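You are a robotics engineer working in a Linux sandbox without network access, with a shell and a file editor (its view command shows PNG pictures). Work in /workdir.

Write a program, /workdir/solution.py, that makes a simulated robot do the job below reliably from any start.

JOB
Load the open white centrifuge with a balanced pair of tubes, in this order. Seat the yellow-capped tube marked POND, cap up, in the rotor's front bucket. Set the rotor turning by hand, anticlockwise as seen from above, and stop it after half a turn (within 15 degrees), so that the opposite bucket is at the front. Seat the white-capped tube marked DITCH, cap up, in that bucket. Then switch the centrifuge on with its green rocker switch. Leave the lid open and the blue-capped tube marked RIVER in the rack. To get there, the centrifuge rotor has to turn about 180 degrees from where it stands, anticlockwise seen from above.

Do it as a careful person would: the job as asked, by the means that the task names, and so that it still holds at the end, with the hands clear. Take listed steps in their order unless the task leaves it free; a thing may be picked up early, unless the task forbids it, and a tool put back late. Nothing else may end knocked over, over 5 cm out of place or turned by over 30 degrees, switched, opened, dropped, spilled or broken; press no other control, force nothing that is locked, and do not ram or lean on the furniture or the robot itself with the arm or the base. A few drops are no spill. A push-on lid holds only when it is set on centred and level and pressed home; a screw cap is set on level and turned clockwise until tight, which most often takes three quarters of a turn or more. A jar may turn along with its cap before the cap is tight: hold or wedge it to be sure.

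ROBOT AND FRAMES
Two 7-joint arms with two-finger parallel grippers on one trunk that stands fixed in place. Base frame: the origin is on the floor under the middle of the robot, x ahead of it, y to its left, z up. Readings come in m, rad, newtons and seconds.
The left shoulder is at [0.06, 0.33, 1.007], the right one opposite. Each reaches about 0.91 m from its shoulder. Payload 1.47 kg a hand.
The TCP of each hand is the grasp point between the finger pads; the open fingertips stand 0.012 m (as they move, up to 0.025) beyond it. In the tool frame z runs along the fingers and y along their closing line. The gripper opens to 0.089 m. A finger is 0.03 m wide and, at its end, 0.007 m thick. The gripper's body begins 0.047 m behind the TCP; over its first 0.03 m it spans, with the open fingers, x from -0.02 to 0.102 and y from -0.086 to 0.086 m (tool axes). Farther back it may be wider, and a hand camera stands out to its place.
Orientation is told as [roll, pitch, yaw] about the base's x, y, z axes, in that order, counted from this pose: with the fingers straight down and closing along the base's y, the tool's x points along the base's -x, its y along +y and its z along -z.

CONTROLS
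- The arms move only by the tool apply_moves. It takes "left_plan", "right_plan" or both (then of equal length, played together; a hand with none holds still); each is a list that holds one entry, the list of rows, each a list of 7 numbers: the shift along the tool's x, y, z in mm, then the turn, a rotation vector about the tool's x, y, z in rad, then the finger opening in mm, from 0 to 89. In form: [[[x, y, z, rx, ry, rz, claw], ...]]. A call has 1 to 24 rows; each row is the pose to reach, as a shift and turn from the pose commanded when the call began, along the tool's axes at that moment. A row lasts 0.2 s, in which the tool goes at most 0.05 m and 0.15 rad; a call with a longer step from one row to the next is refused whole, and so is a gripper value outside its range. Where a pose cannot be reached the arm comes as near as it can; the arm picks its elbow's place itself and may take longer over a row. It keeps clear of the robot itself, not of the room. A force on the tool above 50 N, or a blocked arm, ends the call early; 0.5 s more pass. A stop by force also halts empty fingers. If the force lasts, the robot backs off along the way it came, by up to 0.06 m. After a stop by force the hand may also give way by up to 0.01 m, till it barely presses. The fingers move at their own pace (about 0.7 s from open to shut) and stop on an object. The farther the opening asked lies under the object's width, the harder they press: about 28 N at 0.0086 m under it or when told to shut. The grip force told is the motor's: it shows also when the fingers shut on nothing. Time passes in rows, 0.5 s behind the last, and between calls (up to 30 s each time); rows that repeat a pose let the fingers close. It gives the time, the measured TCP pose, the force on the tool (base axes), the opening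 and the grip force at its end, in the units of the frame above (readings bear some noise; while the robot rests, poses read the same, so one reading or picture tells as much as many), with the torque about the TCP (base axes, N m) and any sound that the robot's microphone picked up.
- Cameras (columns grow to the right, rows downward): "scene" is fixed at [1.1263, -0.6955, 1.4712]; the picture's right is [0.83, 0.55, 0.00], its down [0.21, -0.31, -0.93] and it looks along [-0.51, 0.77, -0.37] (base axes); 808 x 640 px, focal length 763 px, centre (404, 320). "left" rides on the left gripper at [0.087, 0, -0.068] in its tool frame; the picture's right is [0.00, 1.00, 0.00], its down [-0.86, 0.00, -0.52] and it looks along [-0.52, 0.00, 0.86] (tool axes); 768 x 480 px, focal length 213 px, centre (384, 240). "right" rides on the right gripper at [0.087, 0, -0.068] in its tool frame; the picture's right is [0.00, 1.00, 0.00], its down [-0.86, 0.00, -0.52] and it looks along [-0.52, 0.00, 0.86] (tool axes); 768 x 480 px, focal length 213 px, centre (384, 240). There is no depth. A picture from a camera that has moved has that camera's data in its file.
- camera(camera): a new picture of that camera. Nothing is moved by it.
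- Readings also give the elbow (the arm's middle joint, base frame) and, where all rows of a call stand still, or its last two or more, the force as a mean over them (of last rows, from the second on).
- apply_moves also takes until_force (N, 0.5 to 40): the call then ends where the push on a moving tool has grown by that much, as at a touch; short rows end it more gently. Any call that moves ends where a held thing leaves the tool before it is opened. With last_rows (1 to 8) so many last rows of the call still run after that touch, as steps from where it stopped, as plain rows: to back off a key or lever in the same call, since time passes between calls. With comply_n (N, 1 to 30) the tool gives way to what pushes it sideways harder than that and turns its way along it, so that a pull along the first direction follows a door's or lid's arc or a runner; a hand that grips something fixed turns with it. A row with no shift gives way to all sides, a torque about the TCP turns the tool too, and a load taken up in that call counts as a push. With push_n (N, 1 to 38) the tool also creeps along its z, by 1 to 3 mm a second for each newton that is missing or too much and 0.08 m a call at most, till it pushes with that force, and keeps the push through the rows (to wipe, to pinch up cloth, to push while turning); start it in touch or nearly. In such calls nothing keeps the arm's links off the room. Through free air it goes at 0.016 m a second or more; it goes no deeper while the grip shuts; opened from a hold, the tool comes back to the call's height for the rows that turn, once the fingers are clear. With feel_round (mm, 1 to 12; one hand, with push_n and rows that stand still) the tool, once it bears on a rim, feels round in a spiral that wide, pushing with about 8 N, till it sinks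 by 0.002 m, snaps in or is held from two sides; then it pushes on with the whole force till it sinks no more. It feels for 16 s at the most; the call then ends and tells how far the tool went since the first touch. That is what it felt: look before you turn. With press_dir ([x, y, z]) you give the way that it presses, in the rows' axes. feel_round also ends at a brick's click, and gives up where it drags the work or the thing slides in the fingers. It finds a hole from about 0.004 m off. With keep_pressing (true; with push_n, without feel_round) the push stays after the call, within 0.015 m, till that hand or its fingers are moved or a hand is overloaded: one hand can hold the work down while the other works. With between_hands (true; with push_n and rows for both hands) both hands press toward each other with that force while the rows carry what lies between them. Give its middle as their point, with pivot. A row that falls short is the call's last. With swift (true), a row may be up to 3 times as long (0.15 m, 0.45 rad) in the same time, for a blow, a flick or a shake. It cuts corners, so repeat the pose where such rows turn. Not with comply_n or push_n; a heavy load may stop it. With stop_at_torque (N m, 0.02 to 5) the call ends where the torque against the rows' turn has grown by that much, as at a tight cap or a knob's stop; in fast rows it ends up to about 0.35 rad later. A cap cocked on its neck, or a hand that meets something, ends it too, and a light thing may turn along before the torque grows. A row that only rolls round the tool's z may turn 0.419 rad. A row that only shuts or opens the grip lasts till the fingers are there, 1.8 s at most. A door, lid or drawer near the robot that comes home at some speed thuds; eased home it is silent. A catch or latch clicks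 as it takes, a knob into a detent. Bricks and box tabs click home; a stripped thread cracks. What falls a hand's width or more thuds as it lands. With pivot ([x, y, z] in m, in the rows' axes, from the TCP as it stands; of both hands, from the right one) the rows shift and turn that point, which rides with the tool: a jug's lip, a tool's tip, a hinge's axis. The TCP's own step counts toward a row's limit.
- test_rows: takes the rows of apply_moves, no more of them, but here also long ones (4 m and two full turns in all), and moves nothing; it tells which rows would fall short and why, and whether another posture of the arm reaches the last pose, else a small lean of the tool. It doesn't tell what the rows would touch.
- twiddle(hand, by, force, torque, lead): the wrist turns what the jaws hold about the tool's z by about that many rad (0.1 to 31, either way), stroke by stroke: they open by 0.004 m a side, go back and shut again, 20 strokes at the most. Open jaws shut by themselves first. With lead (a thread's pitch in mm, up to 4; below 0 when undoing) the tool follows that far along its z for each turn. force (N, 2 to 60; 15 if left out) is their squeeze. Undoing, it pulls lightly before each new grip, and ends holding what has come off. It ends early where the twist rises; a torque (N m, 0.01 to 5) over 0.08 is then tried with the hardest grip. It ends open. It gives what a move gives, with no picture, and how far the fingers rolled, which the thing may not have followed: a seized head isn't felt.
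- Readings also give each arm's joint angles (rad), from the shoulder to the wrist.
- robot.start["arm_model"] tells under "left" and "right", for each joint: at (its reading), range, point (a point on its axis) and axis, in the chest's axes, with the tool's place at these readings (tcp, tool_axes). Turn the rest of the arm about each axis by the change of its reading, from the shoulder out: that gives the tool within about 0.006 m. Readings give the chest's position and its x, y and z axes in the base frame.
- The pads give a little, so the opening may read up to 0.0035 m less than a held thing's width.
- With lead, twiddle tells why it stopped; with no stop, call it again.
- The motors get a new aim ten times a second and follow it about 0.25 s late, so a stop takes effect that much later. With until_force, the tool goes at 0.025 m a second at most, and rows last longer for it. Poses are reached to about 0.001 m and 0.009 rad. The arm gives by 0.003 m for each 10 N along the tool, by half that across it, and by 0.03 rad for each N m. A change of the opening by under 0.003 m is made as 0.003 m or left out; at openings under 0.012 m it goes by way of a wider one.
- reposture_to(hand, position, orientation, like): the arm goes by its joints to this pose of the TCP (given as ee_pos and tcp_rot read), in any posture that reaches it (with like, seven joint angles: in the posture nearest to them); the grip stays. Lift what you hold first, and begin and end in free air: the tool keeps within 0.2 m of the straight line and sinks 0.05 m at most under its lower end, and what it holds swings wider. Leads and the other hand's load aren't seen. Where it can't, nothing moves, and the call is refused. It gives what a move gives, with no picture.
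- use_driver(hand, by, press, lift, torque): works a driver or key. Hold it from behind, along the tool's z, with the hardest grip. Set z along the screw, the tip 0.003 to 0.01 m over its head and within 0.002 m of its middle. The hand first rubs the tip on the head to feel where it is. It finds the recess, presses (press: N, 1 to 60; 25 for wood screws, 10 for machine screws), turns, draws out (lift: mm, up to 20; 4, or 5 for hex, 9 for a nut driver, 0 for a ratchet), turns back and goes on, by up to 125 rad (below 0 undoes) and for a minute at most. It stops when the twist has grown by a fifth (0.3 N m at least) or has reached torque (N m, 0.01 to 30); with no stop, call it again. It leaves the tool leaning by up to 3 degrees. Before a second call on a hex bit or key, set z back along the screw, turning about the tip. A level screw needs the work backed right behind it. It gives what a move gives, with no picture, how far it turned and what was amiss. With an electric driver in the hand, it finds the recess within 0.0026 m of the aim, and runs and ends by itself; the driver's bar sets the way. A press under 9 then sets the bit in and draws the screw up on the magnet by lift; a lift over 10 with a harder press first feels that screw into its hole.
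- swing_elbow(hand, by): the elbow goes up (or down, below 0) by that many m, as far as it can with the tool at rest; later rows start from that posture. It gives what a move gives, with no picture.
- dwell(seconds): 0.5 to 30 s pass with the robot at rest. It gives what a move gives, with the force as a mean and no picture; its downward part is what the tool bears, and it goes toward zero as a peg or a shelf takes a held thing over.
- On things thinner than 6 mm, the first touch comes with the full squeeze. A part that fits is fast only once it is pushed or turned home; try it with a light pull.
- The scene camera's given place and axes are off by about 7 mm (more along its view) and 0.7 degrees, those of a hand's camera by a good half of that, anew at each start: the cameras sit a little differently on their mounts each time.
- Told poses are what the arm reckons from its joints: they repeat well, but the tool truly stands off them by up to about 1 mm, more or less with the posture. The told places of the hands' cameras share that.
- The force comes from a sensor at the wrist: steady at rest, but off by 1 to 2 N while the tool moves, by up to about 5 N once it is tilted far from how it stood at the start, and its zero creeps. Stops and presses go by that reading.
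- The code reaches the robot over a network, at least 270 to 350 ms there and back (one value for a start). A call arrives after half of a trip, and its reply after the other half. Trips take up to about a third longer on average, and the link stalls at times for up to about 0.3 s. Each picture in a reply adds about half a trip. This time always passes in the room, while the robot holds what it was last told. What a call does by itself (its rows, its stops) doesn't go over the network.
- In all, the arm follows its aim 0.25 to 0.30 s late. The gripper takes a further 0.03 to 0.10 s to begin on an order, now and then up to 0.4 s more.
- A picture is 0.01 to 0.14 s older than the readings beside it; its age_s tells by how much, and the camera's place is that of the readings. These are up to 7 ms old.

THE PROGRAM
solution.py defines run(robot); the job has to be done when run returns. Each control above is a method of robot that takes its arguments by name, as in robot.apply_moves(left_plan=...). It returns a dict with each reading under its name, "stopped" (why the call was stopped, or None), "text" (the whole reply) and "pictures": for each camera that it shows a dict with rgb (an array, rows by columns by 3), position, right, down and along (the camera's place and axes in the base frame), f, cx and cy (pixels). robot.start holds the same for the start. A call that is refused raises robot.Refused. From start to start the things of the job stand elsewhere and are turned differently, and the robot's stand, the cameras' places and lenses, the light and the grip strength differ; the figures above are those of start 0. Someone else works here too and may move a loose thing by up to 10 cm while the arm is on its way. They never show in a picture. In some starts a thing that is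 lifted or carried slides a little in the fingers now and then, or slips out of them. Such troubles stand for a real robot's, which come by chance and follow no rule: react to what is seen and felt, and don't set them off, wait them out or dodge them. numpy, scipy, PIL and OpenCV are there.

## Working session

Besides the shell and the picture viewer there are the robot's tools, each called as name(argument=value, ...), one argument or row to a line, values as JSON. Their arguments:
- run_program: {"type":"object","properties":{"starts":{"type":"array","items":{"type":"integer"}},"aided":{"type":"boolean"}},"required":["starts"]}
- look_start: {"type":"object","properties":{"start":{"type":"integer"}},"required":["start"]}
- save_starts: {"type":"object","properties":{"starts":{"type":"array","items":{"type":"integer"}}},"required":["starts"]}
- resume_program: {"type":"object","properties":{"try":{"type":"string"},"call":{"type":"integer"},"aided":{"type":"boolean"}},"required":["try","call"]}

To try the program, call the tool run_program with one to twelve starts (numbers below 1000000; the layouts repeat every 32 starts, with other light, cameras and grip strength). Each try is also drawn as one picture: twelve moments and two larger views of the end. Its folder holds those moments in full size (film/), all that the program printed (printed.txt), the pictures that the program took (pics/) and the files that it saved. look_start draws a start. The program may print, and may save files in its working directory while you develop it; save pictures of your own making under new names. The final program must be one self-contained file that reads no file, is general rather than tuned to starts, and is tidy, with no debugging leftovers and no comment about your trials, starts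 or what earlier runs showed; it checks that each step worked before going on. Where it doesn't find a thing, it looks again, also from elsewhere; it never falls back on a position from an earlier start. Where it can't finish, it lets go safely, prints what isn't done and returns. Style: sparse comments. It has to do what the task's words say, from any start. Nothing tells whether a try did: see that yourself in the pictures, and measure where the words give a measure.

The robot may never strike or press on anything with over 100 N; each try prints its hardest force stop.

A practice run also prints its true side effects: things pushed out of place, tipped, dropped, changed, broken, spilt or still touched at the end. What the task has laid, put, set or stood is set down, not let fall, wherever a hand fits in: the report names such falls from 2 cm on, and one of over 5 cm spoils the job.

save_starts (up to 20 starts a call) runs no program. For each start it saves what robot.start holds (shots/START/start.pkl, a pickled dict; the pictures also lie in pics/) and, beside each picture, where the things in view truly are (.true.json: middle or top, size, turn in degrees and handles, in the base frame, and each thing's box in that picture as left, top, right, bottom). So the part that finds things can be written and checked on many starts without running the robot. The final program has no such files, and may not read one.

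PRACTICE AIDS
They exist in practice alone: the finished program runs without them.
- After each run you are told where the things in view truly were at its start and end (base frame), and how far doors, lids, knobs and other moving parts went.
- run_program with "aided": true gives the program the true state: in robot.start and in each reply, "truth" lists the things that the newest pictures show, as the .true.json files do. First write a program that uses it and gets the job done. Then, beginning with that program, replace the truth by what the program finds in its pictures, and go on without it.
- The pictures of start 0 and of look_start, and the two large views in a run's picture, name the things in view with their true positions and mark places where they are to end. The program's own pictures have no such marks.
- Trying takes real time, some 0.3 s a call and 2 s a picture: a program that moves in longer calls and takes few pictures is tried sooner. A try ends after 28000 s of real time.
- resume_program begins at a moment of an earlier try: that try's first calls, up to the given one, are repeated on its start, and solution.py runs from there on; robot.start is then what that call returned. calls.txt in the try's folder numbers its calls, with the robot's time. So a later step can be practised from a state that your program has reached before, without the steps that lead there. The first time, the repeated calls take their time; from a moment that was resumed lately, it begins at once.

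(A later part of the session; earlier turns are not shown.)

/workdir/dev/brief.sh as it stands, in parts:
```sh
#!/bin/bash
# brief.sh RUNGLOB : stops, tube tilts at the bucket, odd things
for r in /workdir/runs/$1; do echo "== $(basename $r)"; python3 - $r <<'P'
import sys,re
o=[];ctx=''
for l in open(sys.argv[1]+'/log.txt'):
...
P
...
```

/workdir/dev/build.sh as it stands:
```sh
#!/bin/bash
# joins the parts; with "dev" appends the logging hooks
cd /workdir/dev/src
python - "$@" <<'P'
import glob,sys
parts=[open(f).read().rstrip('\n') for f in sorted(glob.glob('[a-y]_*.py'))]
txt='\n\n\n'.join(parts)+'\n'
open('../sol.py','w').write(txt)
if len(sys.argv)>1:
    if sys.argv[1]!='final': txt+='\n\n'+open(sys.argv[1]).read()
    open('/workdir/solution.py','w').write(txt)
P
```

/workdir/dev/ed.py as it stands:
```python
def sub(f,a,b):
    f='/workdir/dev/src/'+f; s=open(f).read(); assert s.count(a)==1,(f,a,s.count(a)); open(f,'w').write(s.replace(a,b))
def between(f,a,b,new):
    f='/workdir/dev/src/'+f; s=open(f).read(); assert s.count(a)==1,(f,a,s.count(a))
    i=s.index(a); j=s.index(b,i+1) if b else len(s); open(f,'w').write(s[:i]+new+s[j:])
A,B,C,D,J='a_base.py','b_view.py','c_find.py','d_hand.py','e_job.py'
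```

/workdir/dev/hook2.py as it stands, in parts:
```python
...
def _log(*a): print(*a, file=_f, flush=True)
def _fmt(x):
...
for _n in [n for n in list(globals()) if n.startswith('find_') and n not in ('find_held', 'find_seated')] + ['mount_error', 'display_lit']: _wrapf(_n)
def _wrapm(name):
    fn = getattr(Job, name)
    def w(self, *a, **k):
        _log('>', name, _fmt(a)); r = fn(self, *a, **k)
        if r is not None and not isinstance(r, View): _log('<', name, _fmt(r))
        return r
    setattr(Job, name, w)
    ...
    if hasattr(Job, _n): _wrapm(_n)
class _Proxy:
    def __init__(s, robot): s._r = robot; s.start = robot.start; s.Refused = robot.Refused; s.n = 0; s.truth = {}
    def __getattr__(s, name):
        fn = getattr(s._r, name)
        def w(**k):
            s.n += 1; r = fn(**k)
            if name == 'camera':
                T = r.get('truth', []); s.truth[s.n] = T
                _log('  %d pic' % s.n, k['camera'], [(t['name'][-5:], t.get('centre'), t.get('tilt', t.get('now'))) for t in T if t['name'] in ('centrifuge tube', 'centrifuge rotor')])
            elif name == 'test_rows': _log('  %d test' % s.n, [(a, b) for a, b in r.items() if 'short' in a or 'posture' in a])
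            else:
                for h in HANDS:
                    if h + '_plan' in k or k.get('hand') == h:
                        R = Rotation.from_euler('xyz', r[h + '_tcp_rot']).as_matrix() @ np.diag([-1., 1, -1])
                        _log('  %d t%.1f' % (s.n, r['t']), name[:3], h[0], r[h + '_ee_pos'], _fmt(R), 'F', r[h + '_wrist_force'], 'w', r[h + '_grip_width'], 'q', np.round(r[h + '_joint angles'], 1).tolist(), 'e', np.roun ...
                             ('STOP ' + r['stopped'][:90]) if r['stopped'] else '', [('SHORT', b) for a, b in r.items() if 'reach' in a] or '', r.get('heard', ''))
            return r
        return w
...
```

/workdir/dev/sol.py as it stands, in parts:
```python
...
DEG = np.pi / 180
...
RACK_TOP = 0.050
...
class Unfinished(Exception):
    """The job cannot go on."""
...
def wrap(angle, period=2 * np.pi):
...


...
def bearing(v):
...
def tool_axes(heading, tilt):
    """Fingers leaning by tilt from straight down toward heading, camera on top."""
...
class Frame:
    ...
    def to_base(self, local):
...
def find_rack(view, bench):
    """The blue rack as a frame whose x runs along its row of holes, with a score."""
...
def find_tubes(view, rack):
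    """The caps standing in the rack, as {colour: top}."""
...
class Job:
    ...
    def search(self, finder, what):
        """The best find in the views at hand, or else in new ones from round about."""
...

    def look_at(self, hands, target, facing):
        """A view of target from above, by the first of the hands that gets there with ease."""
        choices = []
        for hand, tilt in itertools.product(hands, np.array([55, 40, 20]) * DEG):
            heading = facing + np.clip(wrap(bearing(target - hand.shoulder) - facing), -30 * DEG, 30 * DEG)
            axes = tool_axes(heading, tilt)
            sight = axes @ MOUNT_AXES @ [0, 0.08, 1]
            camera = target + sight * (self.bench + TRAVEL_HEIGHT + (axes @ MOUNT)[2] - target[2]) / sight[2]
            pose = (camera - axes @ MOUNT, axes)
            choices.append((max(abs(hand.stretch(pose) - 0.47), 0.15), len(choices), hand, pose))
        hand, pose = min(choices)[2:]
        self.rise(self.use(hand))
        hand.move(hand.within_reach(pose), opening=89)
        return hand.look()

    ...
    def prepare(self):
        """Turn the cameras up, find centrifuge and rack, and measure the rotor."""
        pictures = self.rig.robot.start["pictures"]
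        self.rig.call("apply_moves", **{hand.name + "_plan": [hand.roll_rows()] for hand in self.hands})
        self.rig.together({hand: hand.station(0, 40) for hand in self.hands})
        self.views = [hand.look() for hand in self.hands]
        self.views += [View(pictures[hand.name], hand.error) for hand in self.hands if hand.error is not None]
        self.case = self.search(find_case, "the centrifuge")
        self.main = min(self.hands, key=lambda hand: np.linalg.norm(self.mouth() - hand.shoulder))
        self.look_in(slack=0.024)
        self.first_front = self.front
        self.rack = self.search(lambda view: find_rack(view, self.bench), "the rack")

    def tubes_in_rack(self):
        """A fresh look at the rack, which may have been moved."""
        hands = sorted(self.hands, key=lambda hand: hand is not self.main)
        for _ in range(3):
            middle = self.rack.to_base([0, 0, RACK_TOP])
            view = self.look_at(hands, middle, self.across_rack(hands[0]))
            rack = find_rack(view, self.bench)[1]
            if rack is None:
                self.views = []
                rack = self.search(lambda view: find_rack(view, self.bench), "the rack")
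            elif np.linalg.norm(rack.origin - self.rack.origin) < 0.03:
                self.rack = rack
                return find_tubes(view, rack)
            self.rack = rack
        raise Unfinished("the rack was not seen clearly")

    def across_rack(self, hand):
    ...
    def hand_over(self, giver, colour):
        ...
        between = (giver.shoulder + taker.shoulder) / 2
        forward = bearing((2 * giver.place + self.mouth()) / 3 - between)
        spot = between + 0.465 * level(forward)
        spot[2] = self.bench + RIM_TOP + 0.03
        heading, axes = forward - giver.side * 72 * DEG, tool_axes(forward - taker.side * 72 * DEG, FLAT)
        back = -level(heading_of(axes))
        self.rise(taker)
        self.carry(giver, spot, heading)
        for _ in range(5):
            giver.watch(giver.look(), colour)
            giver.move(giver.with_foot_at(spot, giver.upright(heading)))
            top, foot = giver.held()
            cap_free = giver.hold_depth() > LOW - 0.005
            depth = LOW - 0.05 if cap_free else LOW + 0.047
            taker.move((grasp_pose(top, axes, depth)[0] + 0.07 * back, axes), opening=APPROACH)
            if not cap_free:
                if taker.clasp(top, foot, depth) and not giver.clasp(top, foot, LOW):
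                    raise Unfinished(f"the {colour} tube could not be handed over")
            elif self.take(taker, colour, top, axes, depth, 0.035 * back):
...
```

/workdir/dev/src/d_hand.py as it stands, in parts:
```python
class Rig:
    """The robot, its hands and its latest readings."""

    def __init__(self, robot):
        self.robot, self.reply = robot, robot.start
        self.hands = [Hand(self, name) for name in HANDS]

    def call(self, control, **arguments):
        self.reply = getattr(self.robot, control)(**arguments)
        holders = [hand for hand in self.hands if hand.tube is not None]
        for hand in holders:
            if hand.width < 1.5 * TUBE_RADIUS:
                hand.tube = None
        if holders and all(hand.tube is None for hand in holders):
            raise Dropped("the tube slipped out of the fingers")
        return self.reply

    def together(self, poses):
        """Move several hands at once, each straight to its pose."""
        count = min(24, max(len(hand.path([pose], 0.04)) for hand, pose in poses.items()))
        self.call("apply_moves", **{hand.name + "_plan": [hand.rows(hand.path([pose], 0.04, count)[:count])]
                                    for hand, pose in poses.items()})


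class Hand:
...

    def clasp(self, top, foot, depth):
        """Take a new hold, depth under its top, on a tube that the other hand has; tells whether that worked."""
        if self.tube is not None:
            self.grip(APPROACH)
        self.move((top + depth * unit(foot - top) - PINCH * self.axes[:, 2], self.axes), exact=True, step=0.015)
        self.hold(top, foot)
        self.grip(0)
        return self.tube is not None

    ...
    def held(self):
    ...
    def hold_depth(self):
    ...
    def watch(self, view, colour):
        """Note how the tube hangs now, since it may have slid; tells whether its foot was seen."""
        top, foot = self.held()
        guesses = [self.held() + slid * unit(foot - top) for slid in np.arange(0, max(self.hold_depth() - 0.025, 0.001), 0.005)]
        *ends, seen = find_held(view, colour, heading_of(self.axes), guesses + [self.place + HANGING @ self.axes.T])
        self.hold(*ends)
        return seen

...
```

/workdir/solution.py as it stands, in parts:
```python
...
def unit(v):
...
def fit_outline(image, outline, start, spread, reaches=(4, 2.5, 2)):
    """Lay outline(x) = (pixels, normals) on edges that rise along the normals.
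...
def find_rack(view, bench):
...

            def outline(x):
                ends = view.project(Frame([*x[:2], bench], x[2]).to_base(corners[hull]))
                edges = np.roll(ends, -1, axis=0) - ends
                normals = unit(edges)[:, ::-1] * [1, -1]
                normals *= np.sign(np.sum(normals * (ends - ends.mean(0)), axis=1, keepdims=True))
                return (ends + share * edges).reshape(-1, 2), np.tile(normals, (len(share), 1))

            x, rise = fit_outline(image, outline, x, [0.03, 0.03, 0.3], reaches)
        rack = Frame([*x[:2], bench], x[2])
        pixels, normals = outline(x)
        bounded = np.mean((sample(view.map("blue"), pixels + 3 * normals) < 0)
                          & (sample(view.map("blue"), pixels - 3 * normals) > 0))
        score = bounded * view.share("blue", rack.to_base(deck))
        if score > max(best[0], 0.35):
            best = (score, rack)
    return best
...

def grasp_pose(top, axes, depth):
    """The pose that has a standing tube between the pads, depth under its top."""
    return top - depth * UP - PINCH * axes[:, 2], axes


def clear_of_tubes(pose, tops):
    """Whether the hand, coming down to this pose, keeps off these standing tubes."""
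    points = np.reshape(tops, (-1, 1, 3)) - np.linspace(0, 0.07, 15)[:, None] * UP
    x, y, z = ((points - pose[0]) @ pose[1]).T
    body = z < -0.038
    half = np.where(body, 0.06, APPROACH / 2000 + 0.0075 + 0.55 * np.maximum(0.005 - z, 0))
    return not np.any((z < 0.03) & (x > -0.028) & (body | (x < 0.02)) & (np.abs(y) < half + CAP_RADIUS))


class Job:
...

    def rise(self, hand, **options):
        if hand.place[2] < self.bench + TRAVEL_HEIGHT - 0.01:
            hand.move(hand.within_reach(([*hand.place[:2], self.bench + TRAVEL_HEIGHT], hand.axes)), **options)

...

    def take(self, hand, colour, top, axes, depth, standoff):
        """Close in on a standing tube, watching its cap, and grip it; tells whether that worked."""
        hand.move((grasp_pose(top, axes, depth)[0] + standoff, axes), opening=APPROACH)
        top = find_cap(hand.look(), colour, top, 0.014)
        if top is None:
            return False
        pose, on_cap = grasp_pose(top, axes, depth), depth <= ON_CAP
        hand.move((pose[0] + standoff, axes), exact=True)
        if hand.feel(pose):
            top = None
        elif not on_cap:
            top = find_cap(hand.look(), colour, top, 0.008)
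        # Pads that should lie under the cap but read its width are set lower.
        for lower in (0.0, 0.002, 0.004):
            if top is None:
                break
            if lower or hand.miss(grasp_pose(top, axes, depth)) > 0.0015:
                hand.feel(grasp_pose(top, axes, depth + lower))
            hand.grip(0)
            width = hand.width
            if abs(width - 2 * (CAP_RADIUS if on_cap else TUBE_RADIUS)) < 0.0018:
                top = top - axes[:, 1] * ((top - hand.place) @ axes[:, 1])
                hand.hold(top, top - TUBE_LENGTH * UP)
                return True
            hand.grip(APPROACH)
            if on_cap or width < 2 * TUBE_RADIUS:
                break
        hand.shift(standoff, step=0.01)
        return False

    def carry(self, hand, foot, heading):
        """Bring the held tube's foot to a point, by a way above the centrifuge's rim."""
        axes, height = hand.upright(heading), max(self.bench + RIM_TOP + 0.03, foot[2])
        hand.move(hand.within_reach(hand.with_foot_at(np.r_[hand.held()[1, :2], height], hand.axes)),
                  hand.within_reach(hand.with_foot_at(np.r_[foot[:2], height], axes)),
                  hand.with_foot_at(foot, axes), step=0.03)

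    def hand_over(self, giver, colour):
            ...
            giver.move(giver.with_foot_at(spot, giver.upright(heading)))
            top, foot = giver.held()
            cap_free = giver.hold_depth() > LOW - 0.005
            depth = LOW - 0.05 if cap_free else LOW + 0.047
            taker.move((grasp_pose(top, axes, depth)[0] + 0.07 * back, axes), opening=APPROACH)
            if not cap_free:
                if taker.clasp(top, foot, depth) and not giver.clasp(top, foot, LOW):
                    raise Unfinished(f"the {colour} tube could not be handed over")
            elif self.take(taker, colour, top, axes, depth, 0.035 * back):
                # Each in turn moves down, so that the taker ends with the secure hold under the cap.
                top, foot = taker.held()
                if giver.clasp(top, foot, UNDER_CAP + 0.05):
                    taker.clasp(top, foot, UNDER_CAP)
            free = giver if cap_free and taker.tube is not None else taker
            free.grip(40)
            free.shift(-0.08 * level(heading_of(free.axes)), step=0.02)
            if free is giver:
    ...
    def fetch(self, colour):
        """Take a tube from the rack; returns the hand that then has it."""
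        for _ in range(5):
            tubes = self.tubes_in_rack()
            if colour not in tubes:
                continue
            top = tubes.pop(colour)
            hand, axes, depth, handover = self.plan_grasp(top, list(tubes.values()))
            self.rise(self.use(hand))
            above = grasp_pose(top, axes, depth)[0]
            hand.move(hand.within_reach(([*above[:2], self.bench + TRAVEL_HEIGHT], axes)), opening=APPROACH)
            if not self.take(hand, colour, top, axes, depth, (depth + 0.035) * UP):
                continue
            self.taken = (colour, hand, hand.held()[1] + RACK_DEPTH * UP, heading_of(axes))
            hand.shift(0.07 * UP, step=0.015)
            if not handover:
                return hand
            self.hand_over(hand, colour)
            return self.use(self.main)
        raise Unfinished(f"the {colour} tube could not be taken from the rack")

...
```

View /workdir/runs/026_start5/film.png

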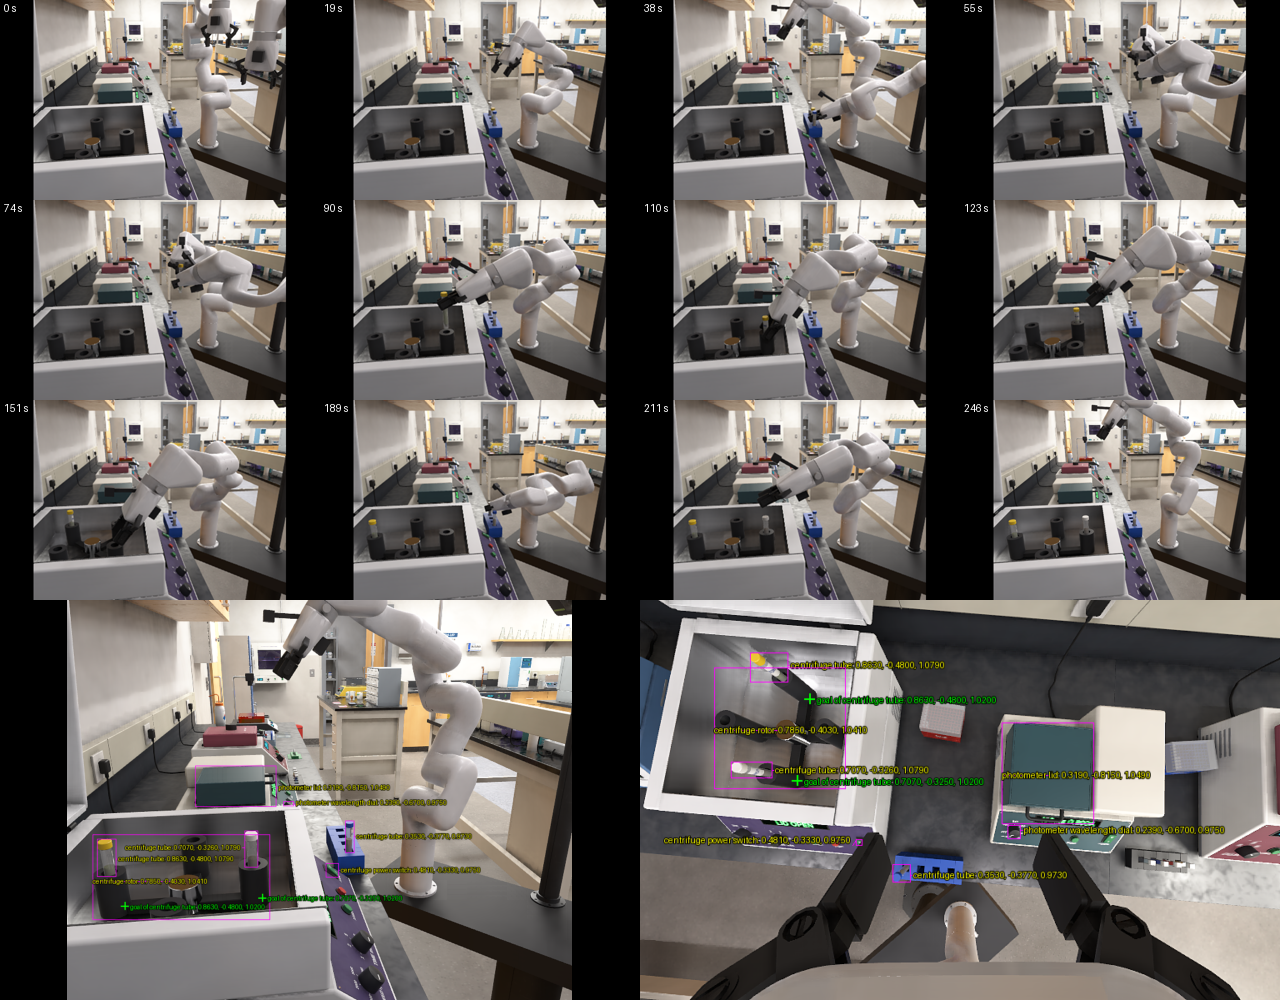

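```bash
cd /workdir/dev; cp -r src src_v026; python - <<'P'
from ed import *
sub(J,'''    def look_at(self, hands, target, facing):
        """A view of target from above, by the first of the hands that gets there with ease."""
        choices = []
        for hand, tilt in itertools.product(hands, np.array([55, 40, 20]) * DEG):
            heading = facing + np.clip(wrap(bearing(target - hand.shoulder) - facing), -30 * DEG, 30 * DEG)
            axes = tool_axes(heading, tilt)
''','''    def look_at_rack(self, aside):
        """A view of the rack from above, by the first hand that gets there with ease."""
        target, facing = self.rack.to_base([0, 0, RACK_TOP]), self.across_rack(self.main)
        hands, choices = sorted(self.hands, key=lambda hand: hand is not self.main), []
        for hand, tilt in itertools.product(hands, np.array([55, 40, 20]) * DEG):
            heading = facing + np.clip(wrap(bearing(target - hand.shoulder) - facing), -30 * DEG, 30 * DEG)
            axes = tool_axes(heading + aside, tilt)
''')
sub(J,'''    def tubes_in_rack(self):
        """A fresh look at the rack, which may have been moved."""
        hands = sorted(self.hands, key=lambda hand: hand is not self.main)
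        for _ in range(3):
            middle = self.rack.to_base([0, 0, RACK_TOP])
            view = self.look_at(hands, middle, self.across_rack(hands[0]))
            rack = find_rack(view, self.bench)[1]
            if rack is None:
                self.views = []
                rack = self.search(lambda view: find_rack(view, self.bench), "the rack")
            elif np.linalg.norm(rack.origin - self.rack.origin) < 0.03:
                self.rack = rack
                return find_tubes(view, rack)
            self.rack = rack
        raise Unfinished("the rack was not seen clearly")
''','''    def search_rack(self):
        self.rack = self.search(lambda view: find_rack(view, self.bench), "the rack")
        self.views = []

    def tubes_in_rack(self, aside):
        """A fresh look at the rack, which may have been moved."""
        for _ in range(2):
            view = self.look_at_rack(aside)
            expected, self.rack = self.rack, find_rack(view, self.bench)[1] or self.rack
            if self.rack is expected:
                self.search_rack()
            elif np.linalg.norm(self.rack.origin - expected.origin) < 0.03:
                return find_tubes(view, self.rack)
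        return {}
''')
sub(J,'''        self.rack = self.search(lambda view: find_rack(view, self.bench), "the rack")

    def search_rack''','''        self.search_rack()

    def search_rack''')
sub(J,'''        for _ in range(5):
            tubes = self.tubes_in_rack()
''','''        for aside in np.array([0, 20, -20, 10, -10]) * DEG:
            tubes = self.tubes_in_rack(aside)
''')
P
./build.sh; python - <<'P'
import re,ast
s=open('/workdir/dev/sol.py').read()
t=ast.parse(s)
names=set()
for n in ast.walk(t):
    if isinstance(n,(ast.FunctionDef,ast.ClassDef)): names.add(n.name)
    if isinstance(n,ast.Name) and isinstance(n.ctx,ast.Store): names.add(n.id)
    if isinstance(n,ast.Attribute) and isinstance(n.ctx,ast.Store): names.add(n.attr)
    if isinstance(n,ast.alias): names.add(n.asname or n.name)
print([n for n in names if len(re.findall(r'\b'+n+r'\b',s))<2])
for f in ast.walk(t):
    if isinstance(f,ast.FunctionDef):
        loads={n.id for n in ast.walk(f) if isinstance(n,ast.Name) and isinstance(n.ctx,ast.Load)}
        st={n.id for n in ast.walk(f) if isinstance(n,ast.Name) and isinstance(n.ctx,ast.Store)}|{a.arg for a in f.args.args}
        if st-loads-{'_'}: print(f.name,st-loads-{'_'})
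print([(i+1,len(l)) for i,l in enumerate(s.split('\n')) if len(l)>120])
print(len(s.split('\n')), s.count('#'), s.count('"""')//2)
P
grep -n "self.picture\|\.picture" sol.py
```

```text
['run']
find_rack {'rise'}
take {'self'}
[(657, 128)]
1089 16 59
126:        self.picture = picture
154:            plain = cv2.GaussianBlur(balanced(self.picture["rgb"]), (0, 0), 0.6).transpose(2, 0, 1)
```

```bash
cd /workdir/dev; python - <<'P'
from ed import *
sub(J,'''            expected, self.rack = self.rack, find_rack(view, self.bench)[1] or self.rack
            if self.rack is expected:
                self.search_rack()
            elif np.linalg.norm(self.rack.origin - expected.origin) < 0.03:
                return find_tubes(view, self.rack)
''','''            rack = find_rack(view, self.bench)[1]
            if rack is None:
                self.search_rack()
                continue
            moved, self.rack = np.linalg.norm(rack.origin - self.rack.origin), rack
            if moved < 0.03:
                return find_tubes(view, rack)
''')
s=open(J).read()
i=s.index('    def take(self, hand'); j=s.index('    def carry(self')
take=s[i:j]; s=s[:i]+s[j:]
i=s.index('def grasp_pose'); j=s.index('def clear_of_tubes')
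gp=s[i:j]; s=s[:i]+s[j:]
s=s.replace('self.take(taker, colour','taker.take(colour').replace('self.take(hand, colour','hand.take(colour')
open(J,'w').write(s)
take=take.replace('(self, hand, ','(self, ').replace('hand.','self.')
sub(D,'    def clasp(self',take+'    def clasp(self')
sub(D,'class Rig:',gp+'class Rig:')
sub(D,'''        guesses = [self.held() + slid * unit(foot - top) for slid in np.arange(0, max(self.hold_depth() - 0.025, 0.001), 0.005)]
''','''        slides = np.arange(0, max(self.hold_depth() - 0.025, 0.001), 0.005)
        guesses = [self.held() + slide * unit(foot - top) for slide in slides]
''')
sub(D,'top + depth * unit(foot - top)','top + depth * unit(foot - top)')
sub(C,'            x, rise = fit_outline(image, outline, x, [0.03, 0.03, 0.3], reaches)','            x = fit_outline(image, outline, x, [0.03, 0.03, 0.3], reaches)[0]')
for h in ('../hook.py','../hook2.py'):
    sub(h,'''def _wrapm(name):
    fn = getattr(Job, name)''','''def _wrapm(name, Job=Job):
    fn = getattr(Job, name)''')
    sub(h,"class _Proxy:","_wrapm('take', Hand)\nclass _Proxy:")
P
cat hook.py > hook3.py; cat >> hook3.py <<'P'

_run2=run
def run(robot):
    n={'t':0}; tr=Job.tubes_in_rack
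    def tubes(self,aside):
        t=tr(self,aside); n['t']+=1; _log('aside',aside/DEG,_fmt(t))
        return {} if n['t'] in (1,2,3,5) else t
    Job.tubes_in_rack=tubes
    _run2(robot)
P
./build.sh ../hook3.py; python -c "import ast;ast.parse(open('/workdir/solution.py').read())"; grep -n "def take" -A32 src/d_hand.py
```

```text
Traceback (most recent call last):
  File "<stdin>", line 15, in <module>
FileNotFoundError: [Errno 2] No such file or directory: 'e_job.py'
```

run_program(
  starts=[72,79,80,69,71,70],
  aided=true,
)

```text
start 72: the program ran to its end; ended at 252 s after 117 calls; force stops 0; side effects: none; picture: runs/027_start72/film.png
truly, at the start (base frame, m): centrifuge tube middle [0.777, -0.109, 0.973], turned -90.0 degrees; centrifuge rotor middle [0.84, 0.22, 1.041], turned to 0.0 degrees (shut 0.0, open 180.0); centrifuge tube middle [0.777, -0.193, 0.973], turned -90.0 degrees; centrifuge power switch middle [0.576, 0.055, 0.975], turned to -7.0 degrees (shut -7.0, open 7.0); centrifuge stop button middle [0.568, 0.13, 0.968], slid to -0.0 (shut 0.0, open 0.004); centrifuge start button middle [0.568, 0.19, 0.968], slid to -0.0 (shut 0.0, open 0.004); centrifuge time dial middle [0.562, 0.29, 0.972], turned to 0.0 degrees (shut 0.0, open 180.0); photometer wavelength dial middle [0.643, -0.355, 0.975], turned to 0.0 degrees (shut 0.0, open 240.0)
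truly, at the end (base frame, m): centrifuge front bucket top [0.95, 0.22, 1.02], turned 90.0 degrees; centrifuge rotor middle [0.84, 0.22, 1.041], turned to 179.9 degrees (shut 0.0, open 180.0); centrifuge tube middle [0.731, 0.22, 1.079], turned 55.0 degrees; centrifuge power switch middle [0.576, 0.055, 0.975], turned to 7.0 degrees (shut -7.0, open 7.0)
truly, parts that move: centrifuge rotor turns from 0 (shut) to 180 (open) degrees: 0 at the start, 0 to 179.9 on the way, 179.9 at the end; centrifuge power switch turns from -7 (shut) to 7 (open) degrees: -7 at the start, -7 to 7 on the way, 7 at the end; centrifuge stop button slides from 0 (shut) to 4 (open) mm: -0 at the start, -0 to -0 on the way, -0 at the end; centrifuge start button slides from 0 (shut) to 4 (open) mm: -0 at the start, -0 to -0 on the way, -0 at the end; centrifuge time dial turns from 0 (shut) to 180 (open) degrees: 0 at the start, 0 to 0 on the way, 0 at the end; photometer wavelength dial turns from 0 (shut) to 240 (open) degrees: 0 at the start, 0 to 0 on the way, 0 at the end; centrifuge speed dial turns from 0 (shut) to 180 (open) degrees: 0 at the start, 0 to 0 on the way, 0 at the end; centrifuge lid turns from 0 (shut) to 85 (open) degrees: 85 at the start, 85 to 85 on the way, 85 at the end
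Done.

start 79: the program ran to its end; ended at 322 s after 143 calls; force stops 0; side effects: none; picture: runs/027_start79/film.png
truly, at the start (base frame, m): centrifuge tube middle [0.775, -0.159, 0.973], turned -90.0 degrees; centrifuge rotor middle [0.89, 0.17, 1.041], turned to 0.0 degrees (shut 0.0, open 180.0); centrifuge tube middle [0.775, -0.243, 0.973], turned -90.0 degrees; centrifuge power switch middle [0.626, 0.005, 0.975], turned to -7.0 degrees (shut -7.0, open 7.0)
truly, at the end (base frame, m): centrifuge tube middle [1.0, 0.172, 1.079], turned -126.0 degrees; centrifuge front bucket top [1.0, 0.17, 1.02], turned 90.0 degrees; centrifuge rotor middle [0.89, 0.17, 1.041], turned to 180.0 degrees (shut 0.0, open 180.0); centrifuge tube middle [0.781, 0.169, 1.079], turned 53.0 degrees; centrifuge power switch middle [0.626, 0.005, 0.975], turned to 7.0 degrees (shut -7.0, open 7.0)
truly, parts that move: centrifuge rotor turns from 0 (shut) to 180 (open) degrees: 0 at the start, 0 to 180 on the way, 180 at the end; centrifuge power switch turns from -7 (shut) to 7 (open) degrees: -7 at the start, -7 to 7 on the way, 7 at the end; centrifuge speed dial turns from 0 (shut) to 180 (open) degrees: 0 at the start, 0 to 0 on the way, 0 at the end; centrifuge time dial turns from 0 (shut) to 180 (open) degrees: 0 at the start, 0 to 0 on the way, 0 at the end; centrifuge start button slides from 0 (shut) to 4 (open) mm: -0 at the start, -0 to -0 on the way, -0 at the end; centrifuge stop button slides from 0 (shut) to 4 (open) mm: -0 at the start, -0 to -0 on the way, -0 at the end; centrifuge lid turns from 0 (shut) to 85 (open) degrees: 85 at the start, 85 to 85 on the way, 85 at the end; photometer wavelength dial turns from 0 (shut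) to 240 (open) degrees: 0 at the start, 0 to 0 on the way, 0 at the end
Done.

start 80: the program ran to its end; ended at 313 s after 142 calls; force stops 0; side effects: none; picture: runs/027_start80/film.png
truly, at the start (base frame, m): centrifuge tube middle [0.775, -0.159, 0.973], turned -90.0 degrees; centrifuge rotor middle [0.84, 0.17, 1.041], turned to 0.0 degrees (shut 0.0, open 180.0); centrifuge tube middle [0.775, -0.243, 0.973], turned -90.0 degrees; centrifuge back bucket top [0.95, 0.17, 1.02], turned -90.0 degrees; centrifuge power switch middle [0.576, 0.005, 0.975], turned to -7.0 degrees (shut -7.0, open 7.0); centrifuge time dial middle [0.562, 0.24, 0.972], turned to 0.0 degrees (shut 0.0, open 180.0); centrifuge start button middle [0.568, 0.14, 0.968], slid to -0.0 (shut 0.0, open 0.004); centrifuge stop button middle [0.568, 0.08, 0.968], slid to -0.0 (shut 0.0, open 0.004); centrifuge speed dial middle [0.57, 0.33, 0.978], turned to 0.0 degrees (shut 0.0, open 180.0)
truly, at the end (base frame, m): centrifuge tube middle [0.949, 0.17, 1.079], turned -125.0 degrees; centrifuge front bucket top [0.95, 0.17, 1.02], turned 90.0 degrees; centrifuge rotor middle [0.84, 0.17, 1.041], turned to 180.0 degrees (shut 0.0, open 180.0); centrifuge tube middle [0.731, 0.171, 1.079], turned 54.0 degrees; centrifuge power switch middle [0.576, 0.005, 0.975], turned to 7.0 degrees (shut -7.0, open 7.0)
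truly, parts that move: centrifuge rotor turns from 0 (shut) to 180 (open) degrees: 0 at the start, 0 to 180 on the way, 180 at the end; centrifuge power switch turns from -7 (shut) to 7 (open) degrees: -7 at the start, -7 to 7 on the way, 7 at the end; centrifuge time dial turns from 0 (shut) to 180 (open) degrees: 0 at the start, 0 to 0 on the way, 0 at the end; centrifuge start button slides from 0 (shut) to 4 (open) mm: -0 at the start, -0 to -0 on the way, -0 at the end; centrifuge stop button slides from 0 (shut) to 4 (open) mm: -0 at the start, -0 to -0 on the way, -0 at the end; centrifuge speed dial turns from 0 (shut) to 180 (open) degrees: 0 at the start, 0 to 0 on the way, 0 at the end; photometer wavelength dial turns from 0 (shut) to 240 (open) degrees: 0 at the start, 0 to 0 on the way, 0 at the end; centrifuge lid turns from 0 (shut) to 85 (open) degrees: 85 at the start, 85 to 85 on the way, 85 at the end
Done.

start 69: the program ran to its end; ended at 212 s after 99 calls; force stops 0; side effects: none; picture: runs/027_start69/film.png
truly, at the start (base frame, m): centrifuge tube middle [0.323, -0.406, 0.973], turned -135.0 degrees; centrifuge rotor middle [0.785, -0.403, 1.041], turned to 0.0 degrees (shut 0.0, open 180.0); centrifuge tube middle [0.264, -0.466, 0.973], turned -135.0 degrees; centrifuge back bucket top [0.863, -0.48, 1.02], turned -135.0 degrees; centrifuge power switch middle [0.482, -0.333, 0.975], turned to -7.0 degrees (shut -7.0, open 7.0); centrifuge tube middle [0.353, -0.377, 0.973], turned -135.0 degrees; tube rack middle [0.308, -0.421, 0.935], turned -135.0 degrees; centrifuge start button middle [0.572, -0.232, 0.968], slid to -0.0 (shut 0.0, open 0.004); centrifuge stop button middle [0.529, -0.274, 0.968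], slid to -0.0 (shut 0.0, open 0.004); centrifuge time dial middle [0.638, -0.157, 0.972], turned to 0.0 degrees (shut 0.0, open 180.0)
truly, at the end (base frame, m): centrifuge tube middle [0.86, -0.483, 1.079], turned 61.0 degrees; centrifuge front bucket top [0.862, -0.482, 1.02], turned 44.0 degrees; centrifuge rotor middle [0.785, -0.403, 1.041], turned to 179.2 degrees (shut 0.0, open 180.0); centrifuge tube middle [0.709, -0.324, 1.079], turned -80.0 degrees; centrifuge back bucket top [0.708, -0.324, 1.02], turned 44.0 degrees; centrifuge power switch middle [0.481, -0.333, 0.975], turned to 7.0 degrees (shut -7.0, open 7.0); photometer lid middle [0.319, -0.815, 1.049], turned to -0.0 degrees (shut 0.0, open 100.0); photometer wavelength dial middle [0.239, -0.67, 0.975], turned to 0.0 degrees (shut 0.0, open 240.0); centrifuge tube middle [0.353, -0.377, 0.973], turned -135.0 degrees
truly, parts that move: centrifuge rotor turns from 0 (shut) to 180 (open) degrees: 0 at the start, 0 to 179.2 on the way, 179.2 at the end; centrifuge power switch turns from -7 (shut) to 7 (open) degrees: -7 at the start, -7 to 7 on the way, 7 at the end; centrifuge start button slides from 0 (shut) to 4 (open) mm: -0 at the start, -0 to -0 on the way, -0 at the end; centrifuge stop button slides from 0 (shut) to 4 (open) mm: -0 at the start, -0 to -0 on the way, -0 at the end; centrifuge time dial turns from 0 (shut) to 180 (open) degrees: 0 at the start, 0 to 0 on the way, 0 at the end; centrifuge speed dial turns from 0 (shut) to 180 (open) degrees: 0 at the start, 0 to 0 on the way, 0 at the end; centrifuge lid turns from 0 (shut) to 85 (open) degrees: 85 at the start, 85 to 85 on the way, 85 at the end; photometer wavelength dial turns from 0 (shut) to 240 (open) degrees: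 0 at the start, 0 to 0 on the way, 0 at the end
Done.

start 71: the program ran to its end; ended at 196 s after 97 calls; force stops 0; side effects: none; picture: runs/027_start71/film.png
truly, at the start (base frame, m): centrifuge tube middle [0.484, 0.259, 0.973], turned -45.0 degrees; centrifuge front bucket top [0.396, 0.636, 1.02], turned -45.0 degrees; centrifuge rotor middle [0.474, 0.714, 1.041], turned to 0.0 degrees (shut 0.0, open 180.0); centrifuge tube middle [0.543, 0.199, 0.973], turned -45.0 degrees; centrifuge back bucket top [0.552, 0.792, 1.02], turned -45.0 degrees; centrifuge power switch middle [0.404, 0.411, 0.975], turned to -7.0 degrees (shut -7.0, open 7.0); centrifuge tube middle [0.454, 0.288, 0.973], turned -45.0 degrees; tube rack middle [0.499, 0.244, 0.935], turned -45.0 degrees; centrifuge stop button middle [0.345, 0.458, 0.968], slid to -0.0 (shut 0.0, open 0.004)
truly, at the end (base frame, m): centrifuge tube middle [0.553, 0.793, 1.079], turned 144.0 degrees; centrifuge front bucket top [0.553, 0.791, 1.02], turned 134.0 degrees; centrifuge rotor middle [0.474, 0.714, 1.041], turned to 179.3 degrees (shut 0.0, open 180.0); centrifuge tube middle [0.394, 0.638, 1.079], turned -45.0 degrees; centrifuge back bucket top [0.395, 0.637, 1.02], turned 134.0 degrees; centrifuge power switch middle [0.404, 0.41, 0.975], turned to 7.0 degrees (shut -7.0, open 7.0); centrifuge start button middle [0.303, 0.501, 0.968], slid to -0.0 (shut 0.0, open 0.004); centrifuge time dial middle [0.228, 0.567, 0.972], turned to 0.0 degrees (shut 0.0, open 180.0); centrifuge stop button middle [0.345, 0.458, 0.968], slid to -0.0 (shut 0.0, open 0.004); centrifuge speed dial middle [0.17, 0.636, 0.978], turned to 0.0 degrees (shut 0.0, open 180.0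)
truly, parts that move: centrifuge rotor turns from 0 (shut) to 180 (open) degrees: 0 at the start, -0.1 to 179.3 on the way, 179.3 at the end; centrifuge power switch turns from -7 (shut) to 7 (open) degrees: -7 at the start, -7 to 7 on the way, 7 at the end; centrifuge stop button slides from 0 (shut) to 4 (open) mm: -0 at the start, -0 to -0 on the way, -0 at the end; centrifuge start button slides from 0 (shut) to 4 (open) mm: -0 at the start, -0 to -0 on the way, -0 at the end; centrifuge lid turns from 0 (shut) to 85 (open) degrees: 85 at the start, 85 to 85 on the way, 85 at the end; centrifuge time dial turns from 0 (shut) to 180 (open) degrees: 0 at the start, 0 to 0 on the way, 0 at the end; centrifuge speed dial turns from 0 (shut) to 180 (open) degrees: 0 at the start, 0 to 0 on the way, 0 at the end; photometer wavelength dial turns from 0 (shut) to 240 (open) degrees: 0 at the start, 0 to 0 on the way, 0 at the end
Done.

start 70: the program ran to its end; ended at 209 s after 99 calls; force stops 0; side effects: none; picture: runs/027_start70/film.png
truly, at the start (base frame, m): centrifuge tube middle [0.628, -0.159, 0.973], turned -90.0 degrees; centrifuge rotor middle [0.84, 0.17, 1.041], turned to 0.0 degrees (shut 0.0, open 180.0); centrifuge tube middle [0.628, -0.243, 0.973], turned -90.0 degrees; centrifuge back bucket top [0.95, 0.17, 1.02], turned -90.0 degrees; centrifuge power switch middle [0.576, 0.005, 0.975], turned to -7.0 degrees (shut -7.0, open 7.0); centrifuge start button middle [0.568, 0.14, 0.968], slid to -0.0 (shut 0.0, open 0.004); centrifuge time dial middle [0.562, 0.24, 0.972], turned to 0.0 degrees (shut 0.0, open 180.0); centrifuge stop button middle [0.568, 0.08, 0.968], slid to -0.0 (shut 0.0, open 0.004);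 centrifuge speed dial middle [0.57, 0.33, 0.978], turned to 0.0 degrees (shut 0.0, open 180.0); centrifuge tube middle [0.628, -0.117, 0.973], turned -90.0 degrees
truly, at the end (base frame, m): centrifuge tube middle [0.949, 0.171, 1.079], turned 88.0 degrees; centrifuge front bucket top [0.95, 0.17, 1.02], turned 90.0 degrees; centrifuge rotor middle [0.84, 0.17, 1.041], turned to 180.0 degrees (shut 0.0, open 180.0); centrifuge tube middle [0.731, 0.169, 1.079], turned -70.0 degrees; centrifuge power switch middle [0.576, 0.005, 0.975], turned to 7.0 degrees (shut -7.0, open 7.0)
truly, parts that move: centrifuge rotor turns from 0 (shut) to 180 (open) degrees: 0 at the start, 0 to 180 on the way, 180 at the end; centrifuge power switch turns from -7 (shut) to 7 (open) degrees: -7 at the start, -7 to 7 on the way, 7 at the end; centrifuge start button slides from 0 (shut) to 4 (open) mm: -0 at the start, -0 to -0 on the way, -0 at the end; centrifuge time dial turns from 0 (shut) to 180 (open) degrees: 0 at the start, 0 to 0 on the way, 0 at the end; centrifuge stop button slides from 0 (shut) to 4 (open) mm: -0 at the start, -0 to -0 on the way, -0 at the end; centrifuge speed dial turns from 0 (shut) to 180 (open) degrees: 0 at the start, 0 to 0 on the way, 0 at the end; photometer wavelength dial turns from 0 (shut) to 240 (open) degrees: 0 at the start, 0 to 0 on the way, 0 at the end; centrifuge lid turns from 0 (shut) to 85 (open) degrees: 85 at the start, 85 to 85 on the way, 85 at the end
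Done.
```

```bash
cd /workdir/dev; cat ed.py; ./brief.sh '027*'; for r in ../runs/027*; do echo $r; grep "^aside" $r/log.txt | cut -c1-160; done
```

```text
def sub(f,a,b):
    f='/workdir/dev/src/'+f; s=open(f).read(); assert s.count(a)==1,(f,a,s.count(a)); open(f,'w').write(s.replace(a,b))
def between(f,a,b,new):
    f='/workdir/dev/src/'+f; s=open(f).read(); assert s.count(a)==1,(f,a,s.count(a))
    i=s.index(a); j=s.index(b,i+1) if b else len(s); open(f,'w').write(s[:i]+new+s[j:])
A,B,C,D,J='a_base.py','b_view.py','c_find.py','d_hand.py','e_job.py'
== 027_start69
[seat] 28:lower z1.115 t30 nofoot [seat] 78:lower z1.113 t65 nofoot [switch_on]
== 027_start70
[seat] 28:lower z1.111 t65 nofoot [seat] 78:lower z1.111 t64 nofoot [switch_on]
== 027_start71
[seat] 28:lower z1.120 t64 p29 tilt[5] nofoot [seat] 76:lower z1.110 t64 nofoot [switch_on]
== 027_start72
[seat] 28:lower z1.111 t64 [seat] [hand_over] 99:lower z1.112 t63 [switch_on]
== 027_start79
[seat] [hand_over] nofoot 53:lower z1.110 t64 nofoot [seat] [hand_over] nofoot 123:lower z1.112 t64 [switch_on]
== 027_start80
[seat] [hand_over] 53:lower z1.112 t64 nofoot [seat] [hand_over] 123:lower z1.111 t64 nofoot [switch_on]
../runs/027_start69
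aside 0.0 {yellow: [0.3255, -0.4071, 1.0337], white: [0.2669, -0.4657, 1.0337], blue: [0.3567, -0.3779, 1.0337]}
aside 20.0 {yellow: [0.3255, -0.4064, 1.0337], white: [0.2668, -0.4651, 1.0337], blue: [0.3567, -0.377, 1.0337]}
aside -20.0 {yellow: [0.3248, -0.408, 1.0337], white: [0.2662, -0.4667, 1.0337], blue: [0.3558, -0.3786, 1.0337]}
aside 10.0 {yellow: [0.3254, -0.4068, 1.0337], white: [0.2667, -0.4655, 1.0337], blue: [0.3567, -0.3776, 1.0337]}
aside 0.0 {white: [0.2668, -0.4656, 1.0337], blue: [0.3563, -0.3779, 1.0337]}
aside 20.0 {white: [0.2672, -0.4648, 1.0337], blue: [0.3569, -0.3768, 1.0337]}
../runs/027_start70
aside 0.0 {yellow: [0.6267, -0.1607, 1.0306], white: [0.6267, -0.2452, 1.0306], blue: [0.6257, -0.1181, 1.0306]}
aside 20.0 {yellow: [0.6276, -0.1608, 1.0306], white: [0.6274, -0.2453, 1.0306], blue: [0.6258, -0.1189, 1.0306]}
aside -20.0 {yellow: [0.6264, -0.1603, 1.0306], white: [0.6267, -0.2451, 1.0306], blue: [0.6262, -0.1174, 1.0306]}
aside 10.0 {yellow: [0.6276, -0.1609, 1.0306], white: [0.6274, -0.2454, 1.0306], blue: [0.6257, -0.1186, 1.0306]}
aside 0.0 {white: [0.6271, -0.2455, 1.0306], blue: [0.627, -0.1179, 1.0306]}
aside 20.0 {white: [0.6273, -0.2451, 1.0306], blue: [0.6259, -0.1184, 1.0306]}
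../runs/027_start71
aside 0.0 {yellow: [0.4834, 0.259, 1.0308], white: [0.5432, 0.1997, 1.0308], blue: [0.4528, 0.2892, 1.0308]}
aside 20.0 {yellow: [0.4837, 0.2589, 1.0308], white: [0.5433, 0.1996, 1.0308], blue: [0.4527, 0.288, 1.0308]}
aside -20.0 {yellow: [0.4837, 0.2582, 1.0308], white: [0.5432, 0.1989, 1.0308], blue: [0.4536, 0.2896, 1.0308]}
aside 10.0 {yellow: [0.4835, 0.2591, 1.0308], white: [0.5431, 0.1997, 1.0308], blue: [0.4524, 0.2885, 1.0308]}
aside 0.0 {white: [0.5431, 0.1997, 1.0308], blue: [0.4534, 0.2899, 1.0308]}
aside 20.0 {white: [0.5432, 0.1996, 1.0308], blue: [0.4527, 0.2884, 1.0308]}
../runs/027_start72
aside 0.0 {yellow: [0.7775, -0.1092, 1.0314], white: [0.7778, -0.194, 1.0314], blue: [0.7761, -0.0666, 1.0313]}
aside 20.0 {yellow: [0.7779, -0.1088, 1.0314], white: [0.7784, -0.1935, 1.0314], blue: [0.7762, -0.0675, 1.0313]}
aside -20.0 {yellow: [0.7763, -0.1087, 1.0313], white: [0.7765, -0.1937, 1.0314], blue: [0.7759, -0.0663, 1.0313]}
aside 10.0 {yellow: [0.7775, -0.1089, 1.0314], white: [0.7779, -0.1936, 1.0314], blue: [0.7756, -0.067, 1.0313]}
aside 0.0 {white: [0.7776, -0.1938, 1.0314], blue: [0.7772, -0.0662, 1.0313]}
aside 20.0 {white: [0.7782, -0.1935, 1.0314], blue: [0.7764, -0.0672, 1.0313]}
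../runs/027_start79
aside 0.0 {yellow: [0.776, -0.1585, 1.0314], white: [0.7761, -0.2424, 1.0314], blue: [0.7763, -0.1158, 1.0314]}
aside 20.0 {yellow: [0.7748, -0.1582, 1.0314], white: [0.7753, -0.2419, 1.0314], blue: [0.7731, -0.1172, 1.0314]}
aside -20.0 {yellow: [0.7753, -0.1592, 1.0314], white: [0.7755, -0.2433, 1.0314], blue: [0.776, -0.1169, 1.0314]}
aside 10.0 {yellow: [0.7757, -0.1587, 1.0314], white: [0.776, -0.2424, 1.0314], blue: [0.776, -0.1161, 1.0314]}
aside 0.0 {white: [0.776, -0.2423, 1.0314], blue: [0.7767, -0.1163, 1.0314]}
aside 20.0 {white: [0.7754, -0.2419, 1.0314], blue: [0.7731, -0.1175, 1.0314]}
../runs/027_start80
aside 0.0 {yellow: [0.7751, -0.1599, 1.0306], white: [0.7748, -0.244, 1.0306], blue: [0.7753, -0.1171, 1.0306]}
aside 20.0 {yellow: [0.7777, -0.1565, 1.0306], white: [0.7781, -0.241, 1.0306], blue: [0.7754, -0.1168, 1.0306]}
aside -20.0 {yellow: [0.7747, -0.1597, 1.0306], white: [0.7746, -0.244, 1.0306], blue: [0.7756, -0.117, 1.0306]}
aside 10.0 {yellow: [0.7751, -0.16, 1.0306], white: [0.7749, -0.244, 1.0306], blue: [0.7749, -0.1175, 1.0306]}
aside 0.0 {white: [0.7742, -0.244, 1.0306], blue: [0.7753, -0.1173, 1.0306]}
aside 20.0 {white: [0.7778, -0.2409, 1.0306], blue: [0.7755, -0.1171, 1.0306]}
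```

```bash
cd /workdir/dev; python - <<'P'
from ed import *
JJ='src/'+J
s=open(JJ).read()
i=s.index('    def take(self, hand'); j=s.index('    def carry(self')
take=s[i:j]; s=s[:i]+s[j:]
i=s.index('def grasp_pose'); j=s.index('def clear_of_tubes')
gp=s[i:j]; s=s[:i]+s[j:]
s=s.replace('self.take(taker, colour','taker.take(colour').replace('self.take(hand, colour','hand.take(colour')
open(JJ,'w').write(s)
take=take.replace('(self, hand, ','(self, ').replace('hand.','self.')
sub(D,'    def clasp(self',take+'    def clasp(self')
sub(D,'class Rig:',gp+'class Rig:')
sub(D,'''        guesses = [self.held() + slid * unit(foot - top) for slid in np.arange(0, max(self.hold_depth() - 0.025, 0.001), 0.005)]
''','''        slides = np.arange(0, max(self.hold_depth() - 0.025, 0.001), 0.005)
        guesses = [self.held() + slide * unit(foot - top) for slide in slides]
''')
sub(C,'            x, rise = fit_outline(image, outline, x, [0.03, 0.03, 0.3], reaches)','            x = fit_outline(image, outline, x, [0.03, 0.03, 0.3], reaches)[0]')
for h in ('../hook.py','../hook2.py','../hook3.py'):
    sub(h,'''def _wrapm(name):
    fn = getattr(Job, name)''','''def _wrapm(name, Job=Job):
    fn = getattr(Job, name)''')
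    sub(h,"class _Proxy:","_wrapm('take', Hand)\nclass _Proxy:")
P
./build.sh ../hook.py; python -c "import ast;ast.parse(open('/workdir/solution.py').read())"; grep -n "def take" -A32 src/d_hand.py; grep -n "take(" src/*.py; sed -n '/def prepare/,/def across_rack/p' src/e_job.py
```

```text
155:    def take(self, colour, top, axes, depth, standoff):
156-        """Close in on a standing tube, watching its cap, and grip it; tells whether that worked."""
157-        self.move((grasp_pose(top, axes, depth)[0] + standoff, axes), opening=APPROACH)
158-        top = find_cap(self.look(), colour, top, 0.014)
159-        if top is None:
160-            return False
161-        pose, on_cap = grasp_pose(top, axes, depth), depth <= ON_CAP
162-        self.move((pose[0] + standoff, axes), exact=True)
163-        if self.feel(pose):
164-            top = None
165-        elif not on_cap:
166-            top = find_cap(self.look(), colour, top, 0.008)
167-        # Pads that should lie under the cap but read its width are set lower.
168-        for lower in (0.0, 0.002, 0.004):
169-            if top is None:
170-                break
171-            if lower or self.miss(grasp_pose(top, axes, depth)) > 0.0015:
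172-                self.feel(grasp_pose(top, axes, depth + lower))
173-            self.grip(0)
174-            width = self.width
175-            if abs(width - 2 * (CAP_RADIUS if on_cap else TUBE_RADIUS)) < 0.0018:
176-                top = top - axes[:, 1] * ((top - self.place) @ axes[:, 1])
177-                self.hold(top, top - TUBE_LENGTH * UP)
178-                return True
179-            self.grip(APPROACH)
180-            if on_cap or width < 2 * TUBE_RADIUS:
181-                break
182-        self.shift(standoff, step=0.01)
183-        return False
184-
185-    def clasp(self, top, foot, depth):
186-        """Take a new hold, depth under its top, on a tube that the other hand has; tells whether that worked."""
187-        if self.tube is not None:
src/d_hand.py:155:    def take(self, colour, top, axes, depth, standoff):
src/e_job.py:188:            elif taker.take(colour, top, axes, depth, 0.035 * back):
src/e_job.py:211:            if not hand.take(colour, top, axes, depth, (depth + 0.035) * UP):
    def prepare(self):
        """Turn the cameras up, find centrifuge and rack, and measure the rotor."""
        pictures = self.rig.robot.start["pictures"]
        self.rig.call("apply_moves", **{hand.name + "_plan": [hand.roll_rows()] for hand in self.hands})
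        self.rig.together({hand: hand.station(0, 40) for hand in self.hands})
        self.views = [hand.look() for hand in self.hands]
        self.views += [View(pictures[hand.name], hand.error) for hand in self.hands if hand.error is not None]
        self.case = self.search(find_case, "the centrifuge")
        self.main = min(self.hands, key=lambda hand: np.linalg.norm(self.mouth() - hand.shoulder))
        self.look_in(slack=0.024)
        self.first_front = self.front
        self.search_rack()

    def search_rack(self):
        self.rack = self.search(lambda view: find_rack(view, self.bench), "the rack")
        self.views = []

    def tubes_in_rack(self, aside):
        """A fresh look at the rack, which may have been moved."""
        for _ in range(2):
            view = self.look_at_rack(aside)
            rack = find_rack(view, self.bench)[1]
            if rack is None:
                self.search_rack()
                continue
            moved, self.rack = np.linalg.norm(rack.origin - self.rack.origin), rack
            if moved < 0.03:
                return find_tubes(view, rack)
        return {}

    def across_rack(self, hand):
```

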